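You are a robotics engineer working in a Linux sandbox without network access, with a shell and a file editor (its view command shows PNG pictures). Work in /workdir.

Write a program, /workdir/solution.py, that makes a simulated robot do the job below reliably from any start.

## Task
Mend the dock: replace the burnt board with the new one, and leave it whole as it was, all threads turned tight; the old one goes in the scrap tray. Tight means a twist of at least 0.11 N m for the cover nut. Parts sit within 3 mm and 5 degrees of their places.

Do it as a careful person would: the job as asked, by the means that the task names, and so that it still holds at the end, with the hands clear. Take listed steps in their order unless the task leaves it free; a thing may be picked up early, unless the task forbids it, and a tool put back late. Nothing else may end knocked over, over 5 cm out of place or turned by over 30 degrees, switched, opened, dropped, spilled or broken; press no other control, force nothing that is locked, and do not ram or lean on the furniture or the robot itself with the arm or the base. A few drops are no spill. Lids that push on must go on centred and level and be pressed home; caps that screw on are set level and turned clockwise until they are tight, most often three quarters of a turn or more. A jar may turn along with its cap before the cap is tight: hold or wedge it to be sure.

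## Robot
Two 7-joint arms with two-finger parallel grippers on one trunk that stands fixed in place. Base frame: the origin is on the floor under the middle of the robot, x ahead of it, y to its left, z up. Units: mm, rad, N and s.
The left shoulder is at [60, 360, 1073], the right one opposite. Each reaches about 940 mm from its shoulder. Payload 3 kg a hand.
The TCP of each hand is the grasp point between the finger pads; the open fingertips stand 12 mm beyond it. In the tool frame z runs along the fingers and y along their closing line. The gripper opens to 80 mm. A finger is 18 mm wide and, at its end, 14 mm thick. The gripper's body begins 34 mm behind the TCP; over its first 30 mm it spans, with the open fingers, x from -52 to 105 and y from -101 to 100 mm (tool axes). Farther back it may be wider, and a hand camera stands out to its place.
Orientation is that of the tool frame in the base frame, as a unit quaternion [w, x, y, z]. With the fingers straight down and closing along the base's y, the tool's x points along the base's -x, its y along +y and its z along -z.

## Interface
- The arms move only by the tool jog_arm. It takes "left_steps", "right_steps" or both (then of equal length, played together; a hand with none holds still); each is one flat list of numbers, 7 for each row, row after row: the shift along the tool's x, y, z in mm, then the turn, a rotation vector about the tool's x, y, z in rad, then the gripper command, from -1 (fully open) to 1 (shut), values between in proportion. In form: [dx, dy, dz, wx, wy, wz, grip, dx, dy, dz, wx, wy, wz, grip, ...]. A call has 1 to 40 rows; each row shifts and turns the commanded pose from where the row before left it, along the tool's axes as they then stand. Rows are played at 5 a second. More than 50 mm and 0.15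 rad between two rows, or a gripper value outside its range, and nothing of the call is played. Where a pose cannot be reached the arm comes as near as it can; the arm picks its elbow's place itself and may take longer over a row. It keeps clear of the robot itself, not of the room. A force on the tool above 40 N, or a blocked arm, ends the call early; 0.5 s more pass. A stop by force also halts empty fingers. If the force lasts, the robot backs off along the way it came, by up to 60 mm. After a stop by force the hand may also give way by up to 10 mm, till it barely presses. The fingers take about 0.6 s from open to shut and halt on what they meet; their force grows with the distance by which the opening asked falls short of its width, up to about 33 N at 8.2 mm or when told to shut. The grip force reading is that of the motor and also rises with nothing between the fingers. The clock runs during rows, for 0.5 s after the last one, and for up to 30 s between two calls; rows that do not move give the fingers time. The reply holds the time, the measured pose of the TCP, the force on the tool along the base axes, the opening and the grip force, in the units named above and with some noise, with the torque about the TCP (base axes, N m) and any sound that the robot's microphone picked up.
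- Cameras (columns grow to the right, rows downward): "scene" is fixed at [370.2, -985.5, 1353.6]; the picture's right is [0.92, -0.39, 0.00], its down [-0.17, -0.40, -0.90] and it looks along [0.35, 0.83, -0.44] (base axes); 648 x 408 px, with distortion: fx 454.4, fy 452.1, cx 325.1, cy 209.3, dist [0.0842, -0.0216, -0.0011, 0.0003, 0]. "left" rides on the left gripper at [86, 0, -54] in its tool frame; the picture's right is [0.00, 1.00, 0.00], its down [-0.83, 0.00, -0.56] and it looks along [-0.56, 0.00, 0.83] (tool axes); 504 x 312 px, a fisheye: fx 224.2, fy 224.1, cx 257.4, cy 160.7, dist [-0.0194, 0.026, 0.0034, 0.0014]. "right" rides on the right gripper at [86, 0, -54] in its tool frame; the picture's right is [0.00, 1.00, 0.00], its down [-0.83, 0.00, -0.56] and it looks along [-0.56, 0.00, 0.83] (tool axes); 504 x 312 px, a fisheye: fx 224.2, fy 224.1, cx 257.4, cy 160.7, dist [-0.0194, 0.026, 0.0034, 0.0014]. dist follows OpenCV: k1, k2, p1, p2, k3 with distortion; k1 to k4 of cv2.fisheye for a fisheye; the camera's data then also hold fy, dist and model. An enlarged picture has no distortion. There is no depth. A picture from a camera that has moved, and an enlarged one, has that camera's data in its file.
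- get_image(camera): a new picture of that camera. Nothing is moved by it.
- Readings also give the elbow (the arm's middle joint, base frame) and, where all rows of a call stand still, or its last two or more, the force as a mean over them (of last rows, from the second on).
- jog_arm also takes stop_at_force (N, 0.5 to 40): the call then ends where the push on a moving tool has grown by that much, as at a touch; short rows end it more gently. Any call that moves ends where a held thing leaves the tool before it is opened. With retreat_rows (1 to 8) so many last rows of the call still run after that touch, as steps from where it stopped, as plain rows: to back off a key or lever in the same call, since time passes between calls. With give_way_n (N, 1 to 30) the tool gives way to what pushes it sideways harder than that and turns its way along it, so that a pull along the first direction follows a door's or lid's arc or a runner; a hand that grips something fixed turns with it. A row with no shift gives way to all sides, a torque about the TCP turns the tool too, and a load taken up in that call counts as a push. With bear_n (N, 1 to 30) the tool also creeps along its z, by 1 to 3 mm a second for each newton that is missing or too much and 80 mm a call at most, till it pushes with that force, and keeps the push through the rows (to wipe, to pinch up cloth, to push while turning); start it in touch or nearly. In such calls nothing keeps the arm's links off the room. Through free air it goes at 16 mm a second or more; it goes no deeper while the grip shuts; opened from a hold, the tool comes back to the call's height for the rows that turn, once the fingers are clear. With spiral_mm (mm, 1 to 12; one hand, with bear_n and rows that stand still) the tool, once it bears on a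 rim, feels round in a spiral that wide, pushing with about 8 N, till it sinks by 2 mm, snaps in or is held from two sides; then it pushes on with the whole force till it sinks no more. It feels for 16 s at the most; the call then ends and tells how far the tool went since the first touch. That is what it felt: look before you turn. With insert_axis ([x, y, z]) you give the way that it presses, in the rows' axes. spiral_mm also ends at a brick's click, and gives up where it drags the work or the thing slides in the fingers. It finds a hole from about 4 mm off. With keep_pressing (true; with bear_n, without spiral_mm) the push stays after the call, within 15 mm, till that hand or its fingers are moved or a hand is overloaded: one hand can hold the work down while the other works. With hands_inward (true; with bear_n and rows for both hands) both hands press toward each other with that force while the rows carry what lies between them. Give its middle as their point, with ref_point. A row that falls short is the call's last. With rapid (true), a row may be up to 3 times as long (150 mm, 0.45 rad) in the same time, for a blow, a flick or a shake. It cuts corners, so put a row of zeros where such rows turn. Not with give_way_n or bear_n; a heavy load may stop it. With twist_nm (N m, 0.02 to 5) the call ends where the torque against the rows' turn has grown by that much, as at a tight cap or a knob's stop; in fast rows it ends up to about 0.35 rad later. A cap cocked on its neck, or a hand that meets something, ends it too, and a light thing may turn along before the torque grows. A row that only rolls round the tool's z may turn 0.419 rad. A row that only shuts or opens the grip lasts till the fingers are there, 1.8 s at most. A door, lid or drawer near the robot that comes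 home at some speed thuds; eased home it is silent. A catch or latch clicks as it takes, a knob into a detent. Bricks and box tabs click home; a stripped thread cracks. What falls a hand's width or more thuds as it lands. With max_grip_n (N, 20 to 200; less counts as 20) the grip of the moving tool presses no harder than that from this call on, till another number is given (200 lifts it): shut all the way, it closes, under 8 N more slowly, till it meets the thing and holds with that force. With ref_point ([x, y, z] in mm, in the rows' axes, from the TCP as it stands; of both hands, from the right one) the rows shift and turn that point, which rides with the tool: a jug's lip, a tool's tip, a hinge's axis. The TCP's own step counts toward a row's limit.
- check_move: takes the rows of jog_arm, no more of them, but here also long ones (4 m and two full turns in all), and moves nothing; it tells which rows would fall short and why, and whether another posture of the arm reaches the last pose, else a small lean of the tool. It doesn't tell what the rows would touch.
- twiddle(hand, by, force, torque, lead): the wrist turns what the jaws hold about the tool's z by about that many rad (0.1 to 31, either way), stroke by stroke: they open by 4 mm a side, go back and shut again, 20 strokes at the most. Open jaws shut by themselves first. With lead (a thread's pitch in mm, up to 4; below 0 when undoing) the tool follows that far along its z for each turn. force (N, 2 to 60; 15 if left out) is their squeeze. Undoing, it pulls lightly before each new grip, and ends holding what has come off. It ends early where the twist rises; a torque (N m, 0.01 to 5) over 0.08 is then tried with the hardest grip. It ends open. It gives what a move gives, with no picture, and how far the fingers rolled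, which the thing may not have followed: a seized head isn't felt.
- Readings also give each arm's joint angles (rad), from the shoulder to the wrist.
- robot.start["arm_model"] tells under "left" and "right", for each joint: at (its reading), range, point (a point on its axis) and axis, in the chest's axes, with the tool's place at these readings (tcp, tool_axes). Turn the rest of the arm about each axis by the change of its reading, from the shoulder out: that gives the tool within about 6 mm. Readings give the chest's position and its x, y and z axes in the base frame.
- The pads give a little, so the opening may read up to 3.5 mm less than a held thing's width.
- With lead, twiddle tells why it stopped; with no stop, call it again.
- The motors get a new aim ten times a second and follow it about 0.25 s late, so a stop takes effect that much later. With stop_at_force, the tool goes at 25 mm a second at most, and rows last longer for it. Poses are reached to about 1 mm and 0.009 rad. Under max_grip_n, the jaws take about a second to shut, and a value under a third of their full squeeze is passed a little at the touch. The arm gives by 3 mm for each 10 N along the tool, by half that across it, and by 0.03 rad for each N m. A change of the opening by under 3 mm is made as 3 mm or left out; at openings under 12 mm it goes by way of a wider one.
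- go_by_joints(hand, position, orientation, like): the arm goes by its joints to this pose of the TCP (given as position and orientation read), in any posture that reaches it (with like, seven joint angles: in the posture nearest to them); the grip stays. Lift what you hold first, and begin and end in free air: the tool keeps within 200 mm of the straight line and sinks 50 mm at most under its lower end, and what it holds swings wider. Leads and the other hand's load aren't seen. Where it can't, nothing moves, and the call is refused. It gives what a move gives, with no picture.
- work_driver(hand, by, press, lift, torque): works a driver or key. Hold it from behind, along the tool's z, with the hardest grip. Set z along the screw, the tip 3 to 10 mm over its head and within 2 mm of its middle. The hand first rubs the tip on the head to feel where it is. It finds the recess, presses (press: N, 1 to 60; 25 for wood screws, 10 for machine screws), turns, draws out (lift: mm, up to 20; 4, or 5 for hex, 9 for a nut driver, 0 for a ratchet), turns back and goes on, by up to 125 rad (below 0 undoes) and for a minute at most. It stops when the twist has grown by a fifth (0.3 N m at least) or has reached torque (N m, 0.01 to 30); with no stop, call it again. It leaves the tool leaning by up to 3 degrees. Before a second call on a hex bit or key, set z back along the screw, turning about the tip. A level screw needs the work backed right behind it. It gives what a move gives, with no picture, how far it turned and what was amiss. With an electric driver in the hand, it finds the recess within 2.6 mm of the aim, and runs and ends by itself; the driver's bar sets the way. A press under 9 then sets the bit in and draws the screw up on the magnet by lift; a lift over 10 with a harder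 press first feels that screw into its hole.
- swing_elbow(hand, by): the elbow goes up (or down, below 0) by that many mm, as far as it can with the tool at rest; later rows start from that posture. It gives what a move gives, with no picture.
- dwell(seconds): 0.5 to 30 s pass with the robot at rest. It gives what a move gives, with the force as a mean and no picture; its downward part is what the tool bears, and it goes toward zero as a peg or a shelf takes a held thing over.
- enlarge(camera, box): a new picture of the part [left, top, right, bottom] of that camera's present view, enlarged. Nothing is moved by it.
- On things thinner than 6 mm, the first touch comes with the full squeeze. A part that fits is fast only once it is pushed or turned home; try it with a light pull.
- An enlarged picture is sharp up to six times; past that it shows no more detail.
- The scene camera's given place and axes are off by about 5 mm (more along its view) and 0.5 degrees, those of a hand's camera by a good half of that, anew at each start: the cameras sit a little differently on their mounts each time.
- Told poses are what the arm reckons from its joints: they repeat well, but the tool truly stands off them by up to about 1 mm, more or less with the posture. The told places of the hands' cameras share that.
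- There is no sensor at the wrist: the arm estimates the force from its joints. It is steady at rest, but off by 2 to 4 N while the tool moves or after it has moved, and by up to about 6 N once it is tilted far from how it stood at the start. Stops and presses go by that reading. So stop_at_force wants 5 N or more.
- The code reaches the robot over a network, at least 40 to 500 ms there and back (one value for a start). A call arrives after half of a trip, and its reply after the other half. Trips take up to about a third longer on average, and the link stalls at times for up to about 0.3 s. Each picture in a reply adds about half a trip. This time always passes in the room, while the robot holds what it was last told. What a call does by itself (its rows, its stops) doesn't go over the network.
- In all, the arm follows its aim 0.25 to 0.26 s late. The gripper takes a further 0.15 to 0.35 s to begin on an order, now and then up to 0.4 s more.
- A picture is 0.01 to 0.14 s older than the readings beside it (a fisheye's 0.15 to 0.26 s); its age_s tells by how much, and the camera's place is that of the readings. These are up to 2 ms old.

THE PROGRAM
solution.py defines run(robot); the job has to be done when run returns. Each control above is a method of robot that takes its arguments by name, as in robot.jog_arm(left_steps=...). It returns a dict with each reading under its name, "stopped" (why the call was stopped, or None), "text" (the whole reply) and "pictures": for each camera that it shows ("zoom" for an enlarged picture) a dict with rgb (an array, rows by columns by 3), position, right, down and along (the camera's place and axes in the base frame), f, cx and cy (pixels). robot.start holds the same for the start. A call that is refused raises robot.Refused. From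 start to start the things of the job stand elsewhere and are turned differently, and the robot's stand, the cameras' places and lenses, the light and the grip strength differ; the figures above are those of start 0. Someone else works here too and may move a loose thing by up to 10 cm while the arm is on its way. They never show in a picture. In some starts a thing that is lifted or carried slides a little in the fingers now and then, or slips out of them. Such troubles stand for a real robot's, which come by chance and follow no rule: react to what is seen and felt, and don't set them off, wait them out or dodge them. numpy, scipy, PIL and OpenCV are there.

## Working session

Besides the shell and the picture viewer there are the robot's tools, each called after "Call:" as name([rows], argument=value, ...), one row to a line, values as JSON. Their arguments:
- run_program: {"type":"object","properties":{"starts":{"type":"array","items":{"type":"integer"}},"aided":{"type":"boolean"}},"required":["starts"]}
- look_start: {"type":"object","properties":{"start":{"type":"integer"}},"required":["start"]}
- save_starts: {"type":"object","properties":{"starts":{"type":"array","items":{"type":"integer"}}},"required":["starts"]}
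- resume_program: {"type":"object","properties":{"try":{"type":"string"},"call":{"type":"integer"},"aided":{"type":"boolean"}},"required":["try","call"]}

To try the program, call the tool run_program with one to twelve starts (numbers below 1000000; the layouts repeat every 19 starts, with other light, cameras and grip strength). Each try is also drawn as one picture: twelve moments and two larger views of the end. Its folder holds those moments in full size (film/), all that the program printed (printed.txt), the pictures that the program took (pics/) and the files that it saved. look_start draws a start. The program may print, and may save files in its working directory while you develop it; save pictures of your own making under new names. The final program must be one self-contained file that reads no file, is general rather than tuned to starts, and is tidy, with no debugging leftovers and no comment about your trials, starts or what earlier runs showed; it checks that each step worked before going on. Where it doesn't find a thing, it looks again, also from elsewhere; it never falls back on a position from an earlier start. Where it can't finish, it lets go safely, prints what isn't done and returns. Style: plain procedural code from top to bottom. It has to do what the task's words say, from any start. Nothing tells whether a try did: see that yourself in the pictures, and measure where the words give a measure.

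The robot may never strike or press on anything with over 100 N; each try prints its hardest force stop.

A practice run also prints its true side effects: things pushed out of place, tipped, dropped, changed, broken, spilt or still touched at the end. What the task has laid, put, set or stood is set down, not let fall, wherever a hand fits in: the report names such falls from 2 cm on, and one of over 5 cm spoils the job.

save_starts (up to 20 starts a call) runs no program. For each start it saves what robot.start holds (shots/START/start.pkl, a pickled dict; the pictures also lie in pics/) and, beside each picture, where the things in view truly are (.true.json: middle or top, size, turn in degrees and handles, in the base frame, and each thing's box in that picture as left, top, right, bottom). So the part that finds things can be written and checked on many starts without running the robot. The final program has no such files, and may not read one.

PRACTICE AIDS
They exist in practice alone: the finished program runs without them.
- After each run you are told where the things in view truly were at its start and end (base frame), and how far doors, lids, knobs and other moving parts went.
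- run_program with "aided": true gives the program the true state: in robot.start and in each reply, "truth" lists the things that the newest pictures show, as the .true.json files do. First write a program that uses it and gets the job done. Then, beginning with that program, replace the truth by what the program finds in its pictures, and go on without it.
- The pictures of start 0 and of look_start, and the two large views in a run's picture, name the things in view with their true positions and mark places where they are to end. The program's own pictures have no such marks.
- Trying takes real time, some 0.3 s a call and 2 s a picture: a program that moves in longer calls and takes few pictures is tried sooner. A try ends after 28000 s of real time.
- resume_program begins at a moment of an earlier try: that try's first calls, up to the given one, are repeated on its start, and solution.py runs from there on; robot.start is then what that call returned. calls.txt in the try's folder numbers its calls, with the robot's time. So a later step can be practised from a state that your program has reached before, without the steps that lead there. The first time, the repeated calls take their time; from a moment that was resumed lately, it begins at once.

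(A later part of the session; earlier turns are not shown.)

```bash
cd /workdir; cat src/d_robot.py
```

```text
# ---------------------------------------------------------------- the arms
# A hand's pose is its tool frame turned upright: z points up the fingers and the camera looks along x.

FLIP = np.diag([-1.0, 1.0, -1.0, 1.0])
SIDES = {"left": 1, "right": -1}
FINGERTIP, FINGER_HALF_WIDTH, FINGER_THICKNESS = 12.0, 9.0, 14.0
# The hand's body and its camera as boxes: back, front, half width and height over the grasp point.
BODY = ((-32, 32, 101, 34), (-32, 52, 101, 44), (-105, 0, 30, 44), (-105, 52, 101, 60))
BODY_CORNERS = np.array([[x, side * y, z] for side in (-1, 1)
                         for x, y, z in ((-105, 45, 52), (-32, 101, 34), (32, 101, 34), (52, 101, 44))])
WRIST_HEIGHT, WRIST_OFFSET, ARM_LENGTH, ROLL_RANGE = 207.0, 88.0, 719.0, 164.0
TOUCH_FORCE = 9.0

state = {}      # the robot, its last readings, the hand at work and where the work area ends
hands = {}      # by hand: commanded pose, grip, load and camera
places = {}     # by thing: its last known pose
shapes = {}     # by thing: the way that it lies
seats = {}      # by part: its place in the housing's frame
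lost = set()    # the parts that have to be searched for
ledges = {}     # points on what else the fingers may meet: the mat's edge, the foam pad, whatever they ran into


class Setback(Exception):
    """A step went wrong in a way that another attempt may mend."""


class Stuck(Exception):
    """The job cannot be finished."""


def call(control, **arguments):
    reply = getattr(state["robot"], control)(**arguments)
    state["readings"].update(reply)
    return reply


def hand_pose(hand):
    pose = pose_at(state["readings"][hand + "_position"])
    pose[:3, :3] = Rotation.from_quat(np.roll(state["readings"][hand + "_orientation"], -1)).as_matrix()
    return pose @ FLIP


def jaw_width(hand):
    return state["readings"][hand + "_width"]


def reach_left(hand, pose):
    """How many mm more the arm could stretch at this pose."""
    wrist = pose[:3, 3] + WRIST_HEIGHT * pose[:3, 2] - hands[hand]["shoulder"]
    return ARM_LENGTH - np.hypot(np.hypot(*wrist[:2]) - WRIST_OFFSET, wrist[2])


def middle_yaw(hand, pose):
    """The hand's yaw at the middle of the wrist's roll."""
    x, y, _ = pose[:3, 3] - hands[hand]["shoulder"]
    return np.degrees(np.arctan2(y, x)) - 45 * SIDES[hand]


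def roll_left(hand, pose):
    return ROLL_RANGE - abs(wrap(yaw_of(pose) - middle_yaw(hand, pose)))


def room_left(pose):
    """How far the hand's body is inside the work area's right end."""
    return carry_points(pose, BODY_CORNERS)[:, 1].min() - state["right end"]


def within_reach(hand, pose, spare=3.0):
    """The pose, drawn into the work area and toward the shoulder as far as the arm's length asks."""
    pose = pose_at([0, max(0.0, -room_left(pose)), 0]) @ pose
    for _ in range(300):
        if reach_left(hand, pose) >= spare:
            break
        pose = pose_at(2 * unit((hands[hand]["shoulder"] - pose[:3, 3]) * [1, 1, 0])) @ pose
    return pose


def poses_between(hand, start, goal, step):
    """A straight way that turns the wrist the way round that it can go."""
    yaws = [middle_yaw(hand, pose) + wrap(yaw_of(pose) - middle_yaw(hand, pose)) for pose in (start, goal)]
    leans = [offset_between(levelled(pose), pose)[3:] for pose in (start, goal)]
    turn = abs(yaws[1] - yaws[0]) + 1.5 * np.linalg.norm(leans[1] - leans[0])
    count = int(np.ceil(max(np.linalg.norm(goal[:3, 3] - start[:3, 3]) / step, turn / 7.5, 1e-6)))
    return [pose_at(start[:3, 3] * (1 - t) + goal[:3, 3] * t, yaws[0] * (1 - t) + yaws[1] * t)
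            @ turned(leans[0] * (1 - t) + leans[1] * t) for t in np.arange(1, count + 1) / count]


def go(hand, *goals, step=40.0, guarded=False):
    """Move through the goals and come to rest. Gives whether the way was free; a lost load is a setback."""
    own, rows = hands[hand], []
    for goal in goals:
        for pose in poses_between(hand, own["aim"], goal, step):
            offset = offset_between(own["aim"] @ FLIP, pose @ FLIP)
            rows.append([*offset[:3], *np.radians(offset[3:]), own["grip"]])
            own["aim"] = pose
    rows += [[0.0] * 6 + [own["grip"]]] * 3
    options = dict(stop_at_force=TOUCH_FORCE) if guarded else {}
    stopped = ""
    while rows and not stopped:
        steps, rows = [float(value) for row in rows[:40] for value in row], rows[40:]
        stopped = call("jog_arm", **{hand + "_steps": steps}, **options)["stopped"] or ""
    miss = offset_between(own["aim"], hand_pose(hand))
    arrived = not stopped and np.linalg.norm(miss[:3]) < 3 and np.linalg.norm(miss[3:]) < 2
    own["aim"] = nudged(own["aim"], miss[None] * (0.4 if arrived else 1.0))[0]
    if own["load"] and (jaw_width(hand) < own["width"] - 4 or "left the tool" in stopped):
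        name = own["load"]
        let_go(hand)
        places[name] = pose_at([*places[name][:2, 3], mat_height()], yaw_of(places[name]))
        lost.add(name)
        raise Setback(f"the {name} slipped out of the fingers")
    return arrived


def set_jaws(hand, opening):
    grip = 1 - opening / 40
    if abs(grip - hands[hand]["grip"]) > 0.01:
        hands[hand]["grip"] = grip
        call("jog_arm", **{hand + "_steps": [0.0] * 6 + [grip]})


def let_go(hand):
    """Ease off, open the fingers and draw the hand up and back."""
    own = hands[hand]
    places[own["load"]], own["load"] = hand_pose(hand) @ own["hold"], None
    go(hand, raised(own["aim"], 0.8))
    set_jaws(hand, own["opening"])
    go(hand, within_reach(hand, raised(own["aim"] @ pose_at([0, 0, 15]), 15)), step=10.0)


def lower(hand, goal, beyond=0.0, slow=5.0):
    """Feel the way down to the goal, and that much beyond. Gives the height over the goal at the end."""
    for _ in range(2):
        start = hand_pose(hand)[2, 3] - goal[2, 3]
        if start < slow + 3 or go(hand, raised(goal, slow), step=4.0, guarded=True):
            go(hand, raised(goal, -beyond), step=1.5, guarded=True)
        height = hand_pose(hand)[2, 3] - goal[2, 3]
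        if height < 1.5 or start - height < 1.0:
            break
    return height


def lift(hand, height):
    goal = raised(hands[hand]["aim"], height)
    if not any(go(hand, goal, step=3.0, guarded=True) for _ in range(3)):
        raise Setback(f"the {hands[hand]['load']} did not come free")


def align(hand, goal, tolerance=0.4):
    """Go to the goal, and again until the hand stands that close to it sideways."""
    for _ in range(4):
        go(hand, goal, step=5.0, guarded=True)
        if apart(hand_pose(hand), goal) < tolerance:
            break


# ---------------------------------------------------------------- keeping clear

def mat_height():
    return places["housing"][2, 3]


def corners_at(name, pose=None):
    return carry_points(places[name] if pose is None else pose, shapes[name]["corners"])


def known_points(*but):
    """Points on the edges of all things known."""
    points = [carry_points(pose, shapes[name]["points"]) for name, pose in places.items() if name not in but]
    return np.concatenate(points + list(ledges.values()))


def known_solids(but):
    return [solid for name, pose in places.items() if name != but for solid in moved(shapes[name]["solid"], pose)]


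def body_gaps(x, y, z, margin):
    """How far the hand's body is above those of the points, given in its frame, that lie under it."""
    return np.concatenate([height - z[(x > back - margin) & (x < front + margin) & (np.abs(y) < side + margin)]
                           for back, front, side, height in BODY])


def headroom(pose, points, opening, load, margin):
    """How far the hand's body, and its fingers with their load, are above the given points."""
    x, y, z = carry_points(inverse(pose), points).T
    fingers = (np.abs(x) < FINGER_HALF_WIDTH + margin) & (np.abs(y) < opening / 2 + FINGER_THICKNESS + margin)
    gaps = [body_gaps(x, y, z, margin), -FINGERTIP - z[fingers]]
    if load is not None:
        least, most = load.min(axis=0), load.max(axis=0)
        gaps.append(least[2] - z[(x > least[0] - margin) & (x < most[0] + margin)
                                 & (y > least[1] - margin) & (y < most[1] + margin)])
    return np.min(np.concatenate(gaps), initial=np.inf)


def can_work(hand, pose, points, opening, spare=0.0):
    """Whether the arm reaches this pose with the hand's body and its open fingers clear of the points."""
    if reach_left(hand, pose) < 7 + spare or roll_left(hand, pose) < 8 + spare or room_left(pose) < spare:
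        return False
    x, y, z = carry_points(inverse(pose), points).T
    out, margin = np.abs(y) - opening / 2, 1 + spare / 4
    fingers = ((np.abs(x) < FINGER_HALF_WIDTH + margin + 3 * (z > 4)) & (z > -FINGERTIP - 1)
               & (out > -1) & (out < FINGER_THICKNESS + margin + 0.75 * np.maximum(z - 4, 0)))
    return not fingers.any() and (body_gaps(x, y, z, 3 + spare) > 3).all()


def travel(hand, goal):
    """Rise, cross over and come to stand at or above the goal, no higher than the things on the way ask."""
    own, load = hands[hand], None
    step, margin, gap, floor = 20.0, 14.0, 12.0, mat_height() + 45
    if own["load"]:
        step, margin, gap = 12.0, 6.0, 10.0 if own["width"] > 18 else 6.0
        load = corners_at(own["load"], own["hold"])
    way = [own["aim"]] + poses_between(hand, own["aim"], goal, step)
    points, heights = known_points(own["load"]), []
    for share, pose in zip(np.linspace(0, 1, len(way)), way):
        if own["load"]:
            floor = pose[2, 3] + mat_height() + 6 + gap - carry_points(pose, load)[:, 2].min()
        elif share < 1:
            floor = max(pose[2, 3], mat_height() + (85 if apart(way[0], goal) > 25 else 45))
        else:
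            floor = mat_height() + 45
        heights.append(max(floor, pose[2, 3] + gap - headroom(pose, points, jaw_width(hand), load, margin),
                           goal[2, 3] if apart(pose, goal) < 30 else 0))
    heights = [max(heights[max(0, k - 1):k + 2]) for k in range(len(way))] + [heights[-1]]
    way = [within_reach(hand, raised(pose, height - pose[2, 3])) for pose, height in zip(way + [goal], heights)]
    if not go(hand, *way, step=15.0 if own["load"] else 40.0) and not go(hand, way[-1], guarded=True):
        raise Setback(f"the {hand} hand did not get through")


def parking(hand):
    return pose_at(hands[hand]["shoulder"] + [390, 140 * SIDES[hand], 130])


def park(hand):
    """Up, back toward the trunk and out to the side."""
    rest, now = parking(hand), hands[hand]["aim"]
    up = within_reach(hand, raised(now, max(0.0, rest[2, 3] - 200 - now[2, 3])))
    go(hand, up, pose_at([rest[0, 3], up[1, 3], rest[2, 3]]), rest)


def unwind(hand):
    """Park the hand and bring its arm back to the posture that it had at the start."""
    park(hand)
    try:
        if hand_pose(hand)[2, 3] > mat_height() + 150:
            call("go_by_joints", hand=hand, position=state["readings"][hand + "_position"],
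                 orientation=state["readings"][hand + "_orientation"], like=hands[hand]["posture"])
    except state["robot"].Refused:
        print(f"The {hand} arm keeps its posture.")
    hands[hand]["aim"] = hand_pose(hand)


def use(hand):
    """Make this the hand at work, with the other out of its way, its elbow up and its camera calibrated."""
    twisted = abs(state["readings"][hand + "_joint angles"][2]) > 1.0
    if state["working"] != hand:
        park(state["working"])
    if twisted:
        unwind(hand)
    if state["working"] != hand or twisted:
        state["working"] = hand
        rest = parking(hand)
        go(hand, pose_at([rest[0, 3], places["housing"][1, 3], rest[2, 3]]))
    if not hands[hand]["calibrated"]:
        calibrate(hand)
    return hand


def best_hand(pose):
    """The hand at work if it reaches well above the pose with ease, else the one that reaches it better."""
    pose = raised(levelled(pose), 40)
    if reach_left(state["working"], pose) >= 20:
        return state["working"]
    return max(hands, key=lambda hand: reach_left(hand, pose))
```

```bash
cd /workdir; cat src/e_look.py
```

```text
# ---------------------------------------------------------------- finding things

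SURE, CLEAR = 0.5, 0.8      # the scores from which a fit counts as the thing, and needs no second try
BENCH_GUESS = 850.0
STEEP_LEANS = [turned(lean, [0, 0, 8]) @ pose_at([0, 0, -8])
               for lean in ([45, 0, 0], [-45, 0, 0], [0, 45, 0], [0, -45, 0])]
CAMERA_ERRORS = [(0, 0, 0), (0, 0, 7), (0, 0, -7), (7, 0, 0), (-7, 0, 0), (0, 7, 0), (0, -7, 0),
                 (0, 0, 14), (0, 0, -14)]


def look(hand, corners=None):
    """A picture from the hand's camera; enlarged around the corners, if given."""
    own = hands[hand]
    picture = None
    if corners is not None:
        lens = dict(own["lens"], told=hand_pose(hand) @ own["camera"], mount=own["mount"])
        pixels = to_pixels(lens, corners)
        least, most = np.clip(pixels.min(axis=0) - 12, 0, own["size"]), np.clip(pixels.max(axis=0) + 12, 0, own["size"])
        if (most - least).min() > 20:
            middle, half = (least + most) / 2, np.maximum((most - least) / 2, 42)
            window = np.r_[np.maximum(middle - half, 0), np.minimum(middle + half, own["size"])]
            picture = call("enlarge", camera=hand, box=[int(value) for value in window])["pictures"]["zoom"]
    if picture is None:
        picture = call("get_image", camera=hand)["pictures"][hand]
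    return make_view(picture, hand_pose(hand), jaw_width(hand), own["mount"], own["cast"])


def look_past_load(hand, corners=None):
    own, view = hands[hand], look(hand, corners)
    for solid in shapes[own["load"]]["solid"]:
        view = hide(view, carry_points(hand_pose(hand) @ own["hold"], solid["corners"] * 1.03))
    return view


def look_closely(hand, name, corners, yaws, height):
    """Enlarged pictures of the corners from that height above them, at the yaws or as near as leaves the sight free."""
    point, inner = [*corners[:, :2].mean(axis=0), corners[:, 2].max() + height], (corners + corners.mean(axis=0)) / 2
    others, views, used = known_solids(name), [], []
    for yaw in yaws:
        choices = []
        for swing in range(-180, 180, 30):
            stand = within_reach(hand, pose_at(point, yaw + swing), 5.0)
            hidden = np.mean(first_hits(others, (stand @ hands[hand]["camera"])[:3, 3], inner)[1] < 0.9)
            barred = roll_left(hand, stand) < 4 or any(abs(wrap(yaw + swing - other)) < 45 for other in used)
            choices.append((abs(swing) + 300 * hidden + 1000 * barred, stand))
        stand = min(choices, key=lambda choice: choice[0])[1]
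        travel(hand, stand)
        used.append(yaw_of(stand))
        views.append(look(hand, corners))
    return views


def two_sides(hand, pose, last=None):
    """Two yaws at right angles that the wrist can take over this pose, ending with the last if that is given."""
    middle = middle_yaw(hand, pose)
    yaw = middle + np.clip(wrap((yaw_of(hands[hand]["aim"]) if last is None else last) - middle), -150, 150)
    other = yaw - 90 * np.sign(yaw - middle + 1e-6)
    return (yaw, other) if last is None else (other, yaw)


def overview(hand, point, yaw=0.0):
    """A wide picture of the bench around a point."""
    stand = pose_at([*point[:2], mat_height() + 190], yaw) @ pose_at([-70, 0, 0])
    set_jaws(hand, 80)
    travel(hand, within_reach(hand, stand, 20.0))
    return look(hand)


def fit_shape(views, shape, guess, height_spread=4.0, slant=None):
    slant = slant or shape["slant"]
    spread = [3, 3, height_spread, slant, slant, 3 if shape["period"] else 0.01]
    return fit_from(views, shape["model"], guess, spread, guess if tilt_of(guess) > 4 else levelled(guess))


def candidates(views, shape, around, span, heights):
    """Poses at which the colours suggest this shape, with how well they match, the likeliest first."""
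    found, yaws = [], np.arange(0, shape["period"] or 1, 5.0 if np.ptp(shape["corners"]) > 30 else 15.0)
    for height in heights:
        for pose in sweep(views, shape["rough"], [*around[:2], height], span, yaws, 4):
            found.append((colour_match(views, shape["rough"], pose), pose))
    kept = []
    for match, pose in sorted(found, key=lambda item: -item[0]):
        if match > 0.2 and all(np.abs(offset_between(pose, other)).max() > 12 for _, other in kept):
            kept.append((match, pose))
    return kept


def nearest_turn(name, pose):
    """Of the turns that look alike, the one nearest to the last known."""
    change = wrap(yaw_of(pose) - yaw_of(places.get(name, pose)))
    return pose @ pose_at([0, 0, 0], 180 * (shapes[name]["period"] == 180 and abs(change) > 90))


def hide_twin(views, name):
    """The views with the other nut masked, if the thing is a nut."""
    for other, place in places.items():
        if other != name and other not in lost and SHAPES[other] is SHAPES[name]:
            views = [hide(view, carry_points(place, shapes[other]["corners"] * 1.12)) for view in views]
    return views


def is_distinct(shape):
    """Whether the shape shows so many details that nothing else is taken for it."""
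    return shape["period"] and not shape["doubt"]


def could_rest(name, shape, pose):
    """Whether a thing could lie like this: not too steeply, and on the ground or over something known."""
    height = carry_points(pose, shape["corners"])[:, 2].min() - mat_height()
    borne = height < 20 or any(apart(pose, place) < 130 for other, place in places.items() if other != name)
    return tilt_of(pose) < (78 if is_distinct(shape) else 40) and height > -25 and borne


def identify(views, name, around, heights, options=None):
    """The best fit near a point among the ways in which the thing can lie: score, shape and pose."""
    views, best = hide_twin(views, name), (0.0, SHAPES[name][0], None)
    for shape in options or SHAPES[name]:
        guesses = poses_by_holes(views) if shape["model"] is SHIELD else []
        guesses += [pose for _, pose in candidates(views, shape, around, 36, heights)[:3]]
        starts = [(guess, shape["slant"]) for guess in guesses]
        if "grip" in shape:
            starts += [(guess, 12.0) for guess in guesses]
            starts += [(guess @ lean, 14.0) for guess in guesses[:2] for lean in STEEP_LEANS if is_distinct(shape)]
        for guess, slant in starts:
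            if best[0] >= CLEAR and (best[1] is shape or is_distinct(best[1])) or best[0] >= SURE + 0.1 and slant > 12:
                break
            pose, score = fit_shape(views, shape, guess, 5.0 if slant <= 12 else 8.0, slant)
            if score < CLEAR or not is_distinct(shape):
                score -= 0.006 * np.clip(tilt_of(pose) - 15, 0, 25)
            if (score - shape["doubt"] > best[0] - best[1]["doubt"] + 0.02 * (slant > shape["slant"])
                    and could_rest(name, shape, pose)):
                best = score, shape, pose
    return best


def recognise(views, name, guess):
    """The thing's pose if the views show it at or near the guess, else None. A loose part may have tipped over."""
    shape = shapes[name]
    pose, score = fit_shape(hide_twin(views, name), shape, guess)
    if score < CLEAR:
        options = [shape] if is_upright(name) and not is_aside(name) else None
        other = identify(views, name, guess[:3, 3], [guess[2, 3]], options)
        if other[0] - other[1]["doubt"] > score - shape["doubt"] + 0.06:
            score, shape, pose = other
    if score < SURE + shape["doubt"] / 2:
        return None
    shapes[name] = shape
    return nearest_turn(name, pose)


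def space_around(name, point):
    """The corners of a box that holds the thing, however it lies near the point."""
    half = np.abs(SHAPES[name][0]["corners"][:, :2]).max() + 20
    tallest = max(shape["corners"][:, 2].max() for shape in SHAPES[name])
    return point + corners_of([box(0, 0, 2 * half, 2 * half, -5, tallest + 5)])


def search(hand, name, around):
    """Look for a thing from several places, farther afield each time, and note where and how it lies."""
    dock, loose = places["housing"][:3, 3], "grip" in SHAPES[name][0]
    far, near = (mat_height() + np.array(steps if loose else [0]) for steps in ([-3, 12, 36], [-8, 0, 8, 16, 27, 39]))
    sideways = -90.0 * SIDES[hand]
    for point, yaw, span in ((around, 0, 140), (around, sideways, 140), (around + [90, 0, 0], 0, 200),
                             (dock, 0, 300), (dock + [0, 250, 0], 0, 300), (dock + [60, -100, 0], sideways, 300)):
        views = hide_twin([overview(hand, point, yaw)], name)
        hints = sorted((hint for shape in SHAPES[name] for hint in candidates(views, shape, point, span, far)),
                       key=lambda hint: np.linalg.norm(hint[1][:2, 3] - around[:2]) / 1000 - hint[0])
        spots, fits = [dock] * (name == "shield"), []
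        for _, pose in hints:
            if len(spots) < 5 and all(np.linalg.norm(pose[:2, 3] - spot[:2]) > 25 for spot in spots):
                spots.append(pose[:3, 3])
        for spot in spots:
            fits.append(identify([look(hand, space_around(name, spot))], name, spot, far))
            if fits[-1][0] >= CLEAR and not fits[-1][1]["doubt"]:
                break
        fits = sorted((fit for fit in fits if fit[0] > SURE - 0.15), key=lambda fit: fit[1]["doubt"] - fit[0])
        for score, shape, pose in fits[:3]:
            if loose and not (score >= CLEAR and is_distinct(shape)):
                space = space_around(name, pose[:3, 3])
                views = look_closely(hand, name, space, two_sides(hand, pose), max(30.0, np.ptp(space[:, 0]) / 2))
                score, shape, pose = identify(views, name, pose[:3, 3], near)
            if score >= SURE + shape["doubt"] / 2:
                shapes[name] = shape
                note_place(name, nearest_turn(name, pose))
                lost.discard(name)
                return
    raise Stuck(f"the {name} was not found")


def locate(hand, name, yaw=None):
    """Measure a thing from close by, a small one from two sides. If it is not seen, search and try another side."""
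    swings = [0, 45, -45, 90, -90, 0, 180]
    for _ in range(len(swings)):
        guess, corners = places[name], corners_at(name)
        if np.ptp(shapes[name]["corners"]) < 30:
            yaws = two_sides(hand, guess, yaw)
        else:
            turns = [yaw_of(guess), yaw_of(guess) + 180] if yaw is None else [yaw]
            yaws = [max(turns, key=lambda angle: min(40, roll_left(hand, pose_at(guess[:3, 3], angle))))]
        views = look_closely(hand, name, corners, np.add(yaws, swings[0]), 42.0 if len(yaws) == 1 else 32.0)
        pose = recognise(views, name, guess)
        if pose is None:
            search(hand, name, guess[:3, 3])
            if apart(places[name], guess) < 8:
                swings.pop(0)
            continue
        note_place(name, pose)
        if apart(pose, guess) < 4 and abs(wrap(yaw_of(pose) - yaw_of(guess))) < 5:
            return pose
    raise Stuck(f"the {name} could not be measured")


def note_place(name, pose):
    """Note a thing's pose; what is in the dock moves with the housing."""
    if name == "housing":
        pose = levelled(pose)
        for part in [part for part in seats if is_seated(part, 3.0)]:
            places[part] = pose @ inverse(places[name]) @ places[part]
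    if name in ledges and apart(pose, places[name]) > 2:
        del ledges[name]
    places[name] = pose


def seat_of(name):
    return places["housing"] @ seats[name]


def resting_pose(name):
    return places[name] if tilt_of(places[name]) > 2.5 else levelled(places[name])


def is_upright(name):
    return shapes[name] is SHAPES[name][0]


def is_seated(name, slack=1.0):
    period = shapes[name]["period"]
    shift = carry_points(inverse(seat_of(name)), places[name][:3, 3])
    twist = wrap(yaw_of(places[name]) - yaw_of(seat_of(name)), period) if period else 0.0
    return (name not in lost and is_upright(name) and np.hypot(*shift[:2]) < 2.0 * slack and abs(shift[2]) < 2.0 * slack
            and tilt_of(places[name]) < 2.5 * slack and abs(twist) < 3 * slack)


def is_aside(name):
    x, y, _ = carry_points(inverse(places["housing"]), corners_at(name)).T
    return name not in lost and (x.min() > 68 or x.max() < -68 or y.min() > 48 or y.max() < -48)


def locate_dock():
    """Measure the dock, by its cover while that is on, else by its rim. Gives the hand that did it."""
    hand = use(best_hand(places["housing"]))
    if is_seated("cover", 3.0):
        before = places["cover"]
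        housing = locate(hand, "cover") @ inverse(before) @ places["housing"]
        places["cover"] = before
        note_place("housing", housing)
    elif is_aside("cover"):
        locate(hand, "housing")
    return hand


def fit_between_fingers(hand, name, guess):
    """The pose of a part between the fingers, which fix all but its slide and its swing; None if it is not seen."""
    view = look(hand, corners_at(name, guess))
    if shapes[name]["period"]:
        spreads = [2, 0.3, 2, 0.3, 2, 0.3], [6, 0.3, 6, 0.3, 12, 0.3]
        loose = [10, 0.6, 10, 0.5, 20, 0.5]
    else:
        spreads = [0.2, 0.2, 2, 0.05, 0.05, 0.01], [0.2, 0.2, 5, 0.05, 0.05, 0.01]
        loose = [0.05, 0.05, 6, 0.05, 0.05, 0.01]
    best = None, SURE - 0.1
    for spread in spreads:
        best = max(best, fit_from([view], shapes[name]["model"], guess, spread, None, loose), key=lambda fit: fit[1])
        if best[1] > CLEAR - 0.1:
            break
    return best[0]


def close_range_bias(hand, name):
    """With the open fingers around a part: the step from where it lies to where it seems to lie from so near."""
    place = resting_pose(name)
    seen = fit_between_fingers(hand, name, place)
    return inverse(place) @ seen if seen is not None and apart(seen, place) < 2.5 else np.eye(4)


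def measure_hold(hand):
    """Measure how the load sits in the fingers."""
    own = hands[hand]
    name, pose = own["load"], hand_pose(hand)
    seen = fit_between_fingers(hand, name, pose @ own["hold"] @ own["bias"])
    if seen is None:
        raise Setback(f"the {name} was not seen in the fingers")
    own["hold"] = inverse(pose) @ seen @ inverse(own["bias"])
    if np.linalg.norm(offset_between(own["first hold"], own["hold"]) * [1 / 10, 0, 1 / 12, 0, 1 / 8, 0]) > 1:
        raise Setback(f"the {name} has slid too far in the fingers")


def is_still_there(hand, model, pose, corners):
    """With the load in hand, check that something level has not moved."""
    spread = [1.5, 1.5, 0.05, 0.02, 0.02, 0.01 if model is STUD else 1.0]
    found, score = fit_from([look_past_load(hand, corners)], model, pose, spread)
    return score > SURE - 0.12 and apart(found, pose) < 1.8


def find_dock(hand):
    """Find the closed dock from high up and note where its parts must be."""
    rest, cover = parking(hand), shapes["cover"]
    for bench in BENCH_GUESS + np.array([0, -40, 40, -80, 80]):
        for lookout in ([30, -400, -40], [130, -250, -40], [130, -480, -10]):
            stand = pose_at(rest[:3, 3] + lookout)
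            go(hand, stand)
            for _, guess in candidates([look(hand)], cover, stand[:3, 3] + [200, 0, 0], 300,
                                       [bench + MAT_THICKNESS + RIM_HEIGHT])[:5]:
                pose, score = fit_shape([look(hand, corners_at("cover", guess))], cover, guess, 10.0)
                if tilt_of(pose) < 4 and score > SURE + 0.1:
                    places["housing"] = pose_at(pose[:3, 3] - [0, 0, RIM_HEIGHT], wrap(yaw_of(pose) + 90, 180) - 90)
                    seats.update({"cover": pose_at([0, 0, RIM_HEIGHT]), "shield": pose_at([0, 0, 4.8]),
                                  "burnt board": pose_at([0, 0, 10]), "left nut": pose_at([-STUD_X, 0, COVER_TOP]),
                                  "right nut": pose_at([STUD_X, 0, COVER_TOP])})
                    places.update({name: seat_of(name) for name in seats})
                    return
    raise Stuck("the dock was not found")


def fit_uncalibrated(view, name):
    """The best fit near a thing's place, in a view from a camera that may sit well off its told place."""
    best = places[name], 0.0
    for error in CAMERA_ERRORS:
        best = max(best, fit_shape([view], shapes[name], pose_at(error) @ places[name]), key=lambda fit: fit[1])
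        if best[1] >= CLEAR:
            break
    return best


def calibrate(hand):
    """Find the camera's true mount by looking at the dock while the wrist rolls."""
    own, known = hands[hand], dict(places)
    name = "housing" if is_aside("cover") else "cover"
    set_jaws(hand, 80)
    for _ in range(4):
        fits, stand = [], within_reach(hand, raised(places["housing"], 98), 25.0)
        for roll in (0, 100, 50, -50, -100):
            travel(hand, pose_at(stand[:3, 3], middle_yaw(hand, stand) + roll))
            view = look(hand, corners_at(name))
            fits.append((view["told"], *fit_uncalibrated(view, name)))
        enough = max(SURE, max(score for _, _, score in fits) - 0.25)
        sightings = [(camera, pose) for camera, pose, score in fits if score >= enough]
        if len(sightings) >= 3:
            pose, mount, misfit = solve_mount(*zip(*sightings))
            if misfit < 1.5:
                break
        search(hand, name, places[name][:3, 3])
        pose = places[name]
        places.update(known)
        note_place("housing", pose_at([*pose[:2, 3], mat_height()], yaw_of(pose)))
    else:
        raise Stuck(f"the {hand} camera could not be calibrated")
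    housing = raised(pose, -RIM_HEIGHT if name == "cover" else 0)
    rise = mat_height() - housing[2, 3] if any(other["calibrated"] for other in hands.values()) else 0.0
    own.update(mount=mount, calibrated=True)
    raise_camera(hand, rise)
    note_place("housing", raised(housing, rise))


def raise_camera(hand, rise):
    own = hands[hand]
    own["mount"] = inverse(own["camera"]) @ raised(own["camera"] @ own["mount"], rise)


def feel_height():
    """Touch the cover with the fingertips, which settles how high the camera sits on the hand."""
    for _ in range(3):
        hand = locate_dock()
        set_jaws(hand, 70)
        touch = raised(places["housing"], COVER_TOP + FINGERTIP)
        if abs(wrap(yaw_of(touch) - yaw_of(hand_pose(hand)))) > 90:
            touch = touch @ pose_at([0, 0, 0], 180)
        go(hand, raised(touch, 35))
        rise = lower(hand, raised(touch, -14), slow=26.0) - 14
        go(hand, raised(touch, 45))
        if abs(rise) < 12:
            raise_camera(hand, rise)
            note_place("housing", raised(places["housing"], rise))
            return
    raise Stuck("the cover was not felt where it was seen")


# ---------------------------------------------------------------- free places

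CELL = 3.0


def map_ground(hand):
    """A grid over the work area: its points, which of them are bare, and which of those are on the mat."""
    dock = places["housing"][:3, 3]
    grid = np.stack(np.meshgrid(np.arange(-240, 150, CELL), np.arange(-240, 600, CELL), [0.0], indexing="ij"), -1)
    grid = grid[:, :, 0] + dock
    mat, wood, pad = np.zeros((3,) + grid.shape[:2], np.uint8)
    for offset in (0, 280):
        view = overview(hand, dock + [-20, offset, 0])
        for ground, colour, height in ((mat, "mat", 0), (wood, "wood", -MAT_THICKNESS), (pad, "pink", PAD_THICKNESS)):
            ground |= sample(likeness(view, colour, 1.0) * view["seen"], to_pixels(view, grid + [0, 0, height])) > 0.5
    near = np.ones((5, 5), np.uint8)
    ground = dict(grid=grid, mat=np.float32(mat), bare=mat | wood | (cv2.dilate(mat, near) & cv2.dilate(wood, near)))
    ledges["mat"] = grid[(mat & cv2.dilate(wood, near)) > 0] - [0, 0, 2]
    ledges["pad"] = grid[cv2.morphologyEx(pad, cv2.MORPH_OPEN, near) > 0] + [0, 0, PAD_THICKNESS - 1]
    for name in places:
        occupy(ground, corners_at(name))
    return ground


def occupy(ground, corners):
    cells = (corners[:, 1::-1] - ground["grid"][0, 0, 1::-1]) / CELL
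    cv2.fillConvexPoly(ground["bare"], cv2.convexHull(np.round(cells).astype(np.int32)), 0)


def free_spots(ground, half, yaws):
    """Costs and poses at which a rectangle of these half sides lies on bare mat or bench, the handiest first."""
    grid, axis = ground["grid"], np.arange(-48, 49) * CELL
    room = cv2.distanceTransform(np.pad(ground["bare"], 1), cv2.DIST_L2, 5)[1:-1, 1:-1] * CELL
    from_mat = cv2.distanceTransform(np.uint8(ground["mat"] == 0), cv2.DIST_L2, 5) * CELL
    cells = np.stack(np.meshgrid(axis, axis, [0.0], indexing="ij"), -1)[:, :, 0]
    from_edge = grid[..., 0] - grid[ground["bare"].argmax(axis=0), 0, 0]
    spots = []
    for rank, yaw in enumerate(yaws):
        area = (np.abs(carry_points(pose_at([0, 0, 0], -yaw), cells)[..., :2]) <= np.add(half, 1)).all(axis=-1)
        margin = cv2.erode(room, area.astype(np.uint8), borderValue=0)
        on_mat = cv2.filter2D(ground["mat"], -1, np.float32(area / area.sum()))
        cost = (np.linalg.norm(grid[..., :2] - places["housing"][:2, 3], axis=-1) - 6 * np.minimum(margin, 20)
                + 3 * np.maximum(60 - from_edge, 0) + 40 * rank
                + 20 * np.maximum(15 - cv2.erode(from_mat, area.astype(np.uint8)), 0) * (on_mat <= 0.005)
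                + 400 * ((on_mat > 0.005) & (on_mat < 0.995)) + 800 * ((on_mat > 0.005) & (on_mat < 0.62)))
        for i, j in 2 * np.argwhere(margin[::2, ::2] >= 3):
            spots.append((cost[i, j], grid[i, j] - [0, 0, MAT_THICKNESS * (on_mat[i, j] < 0.005)], yaw))
    return ((cost, pose_at(point, yaw)) for cost, point, yaw in sorted(spots, key=lambda spot: spot[0]))
```

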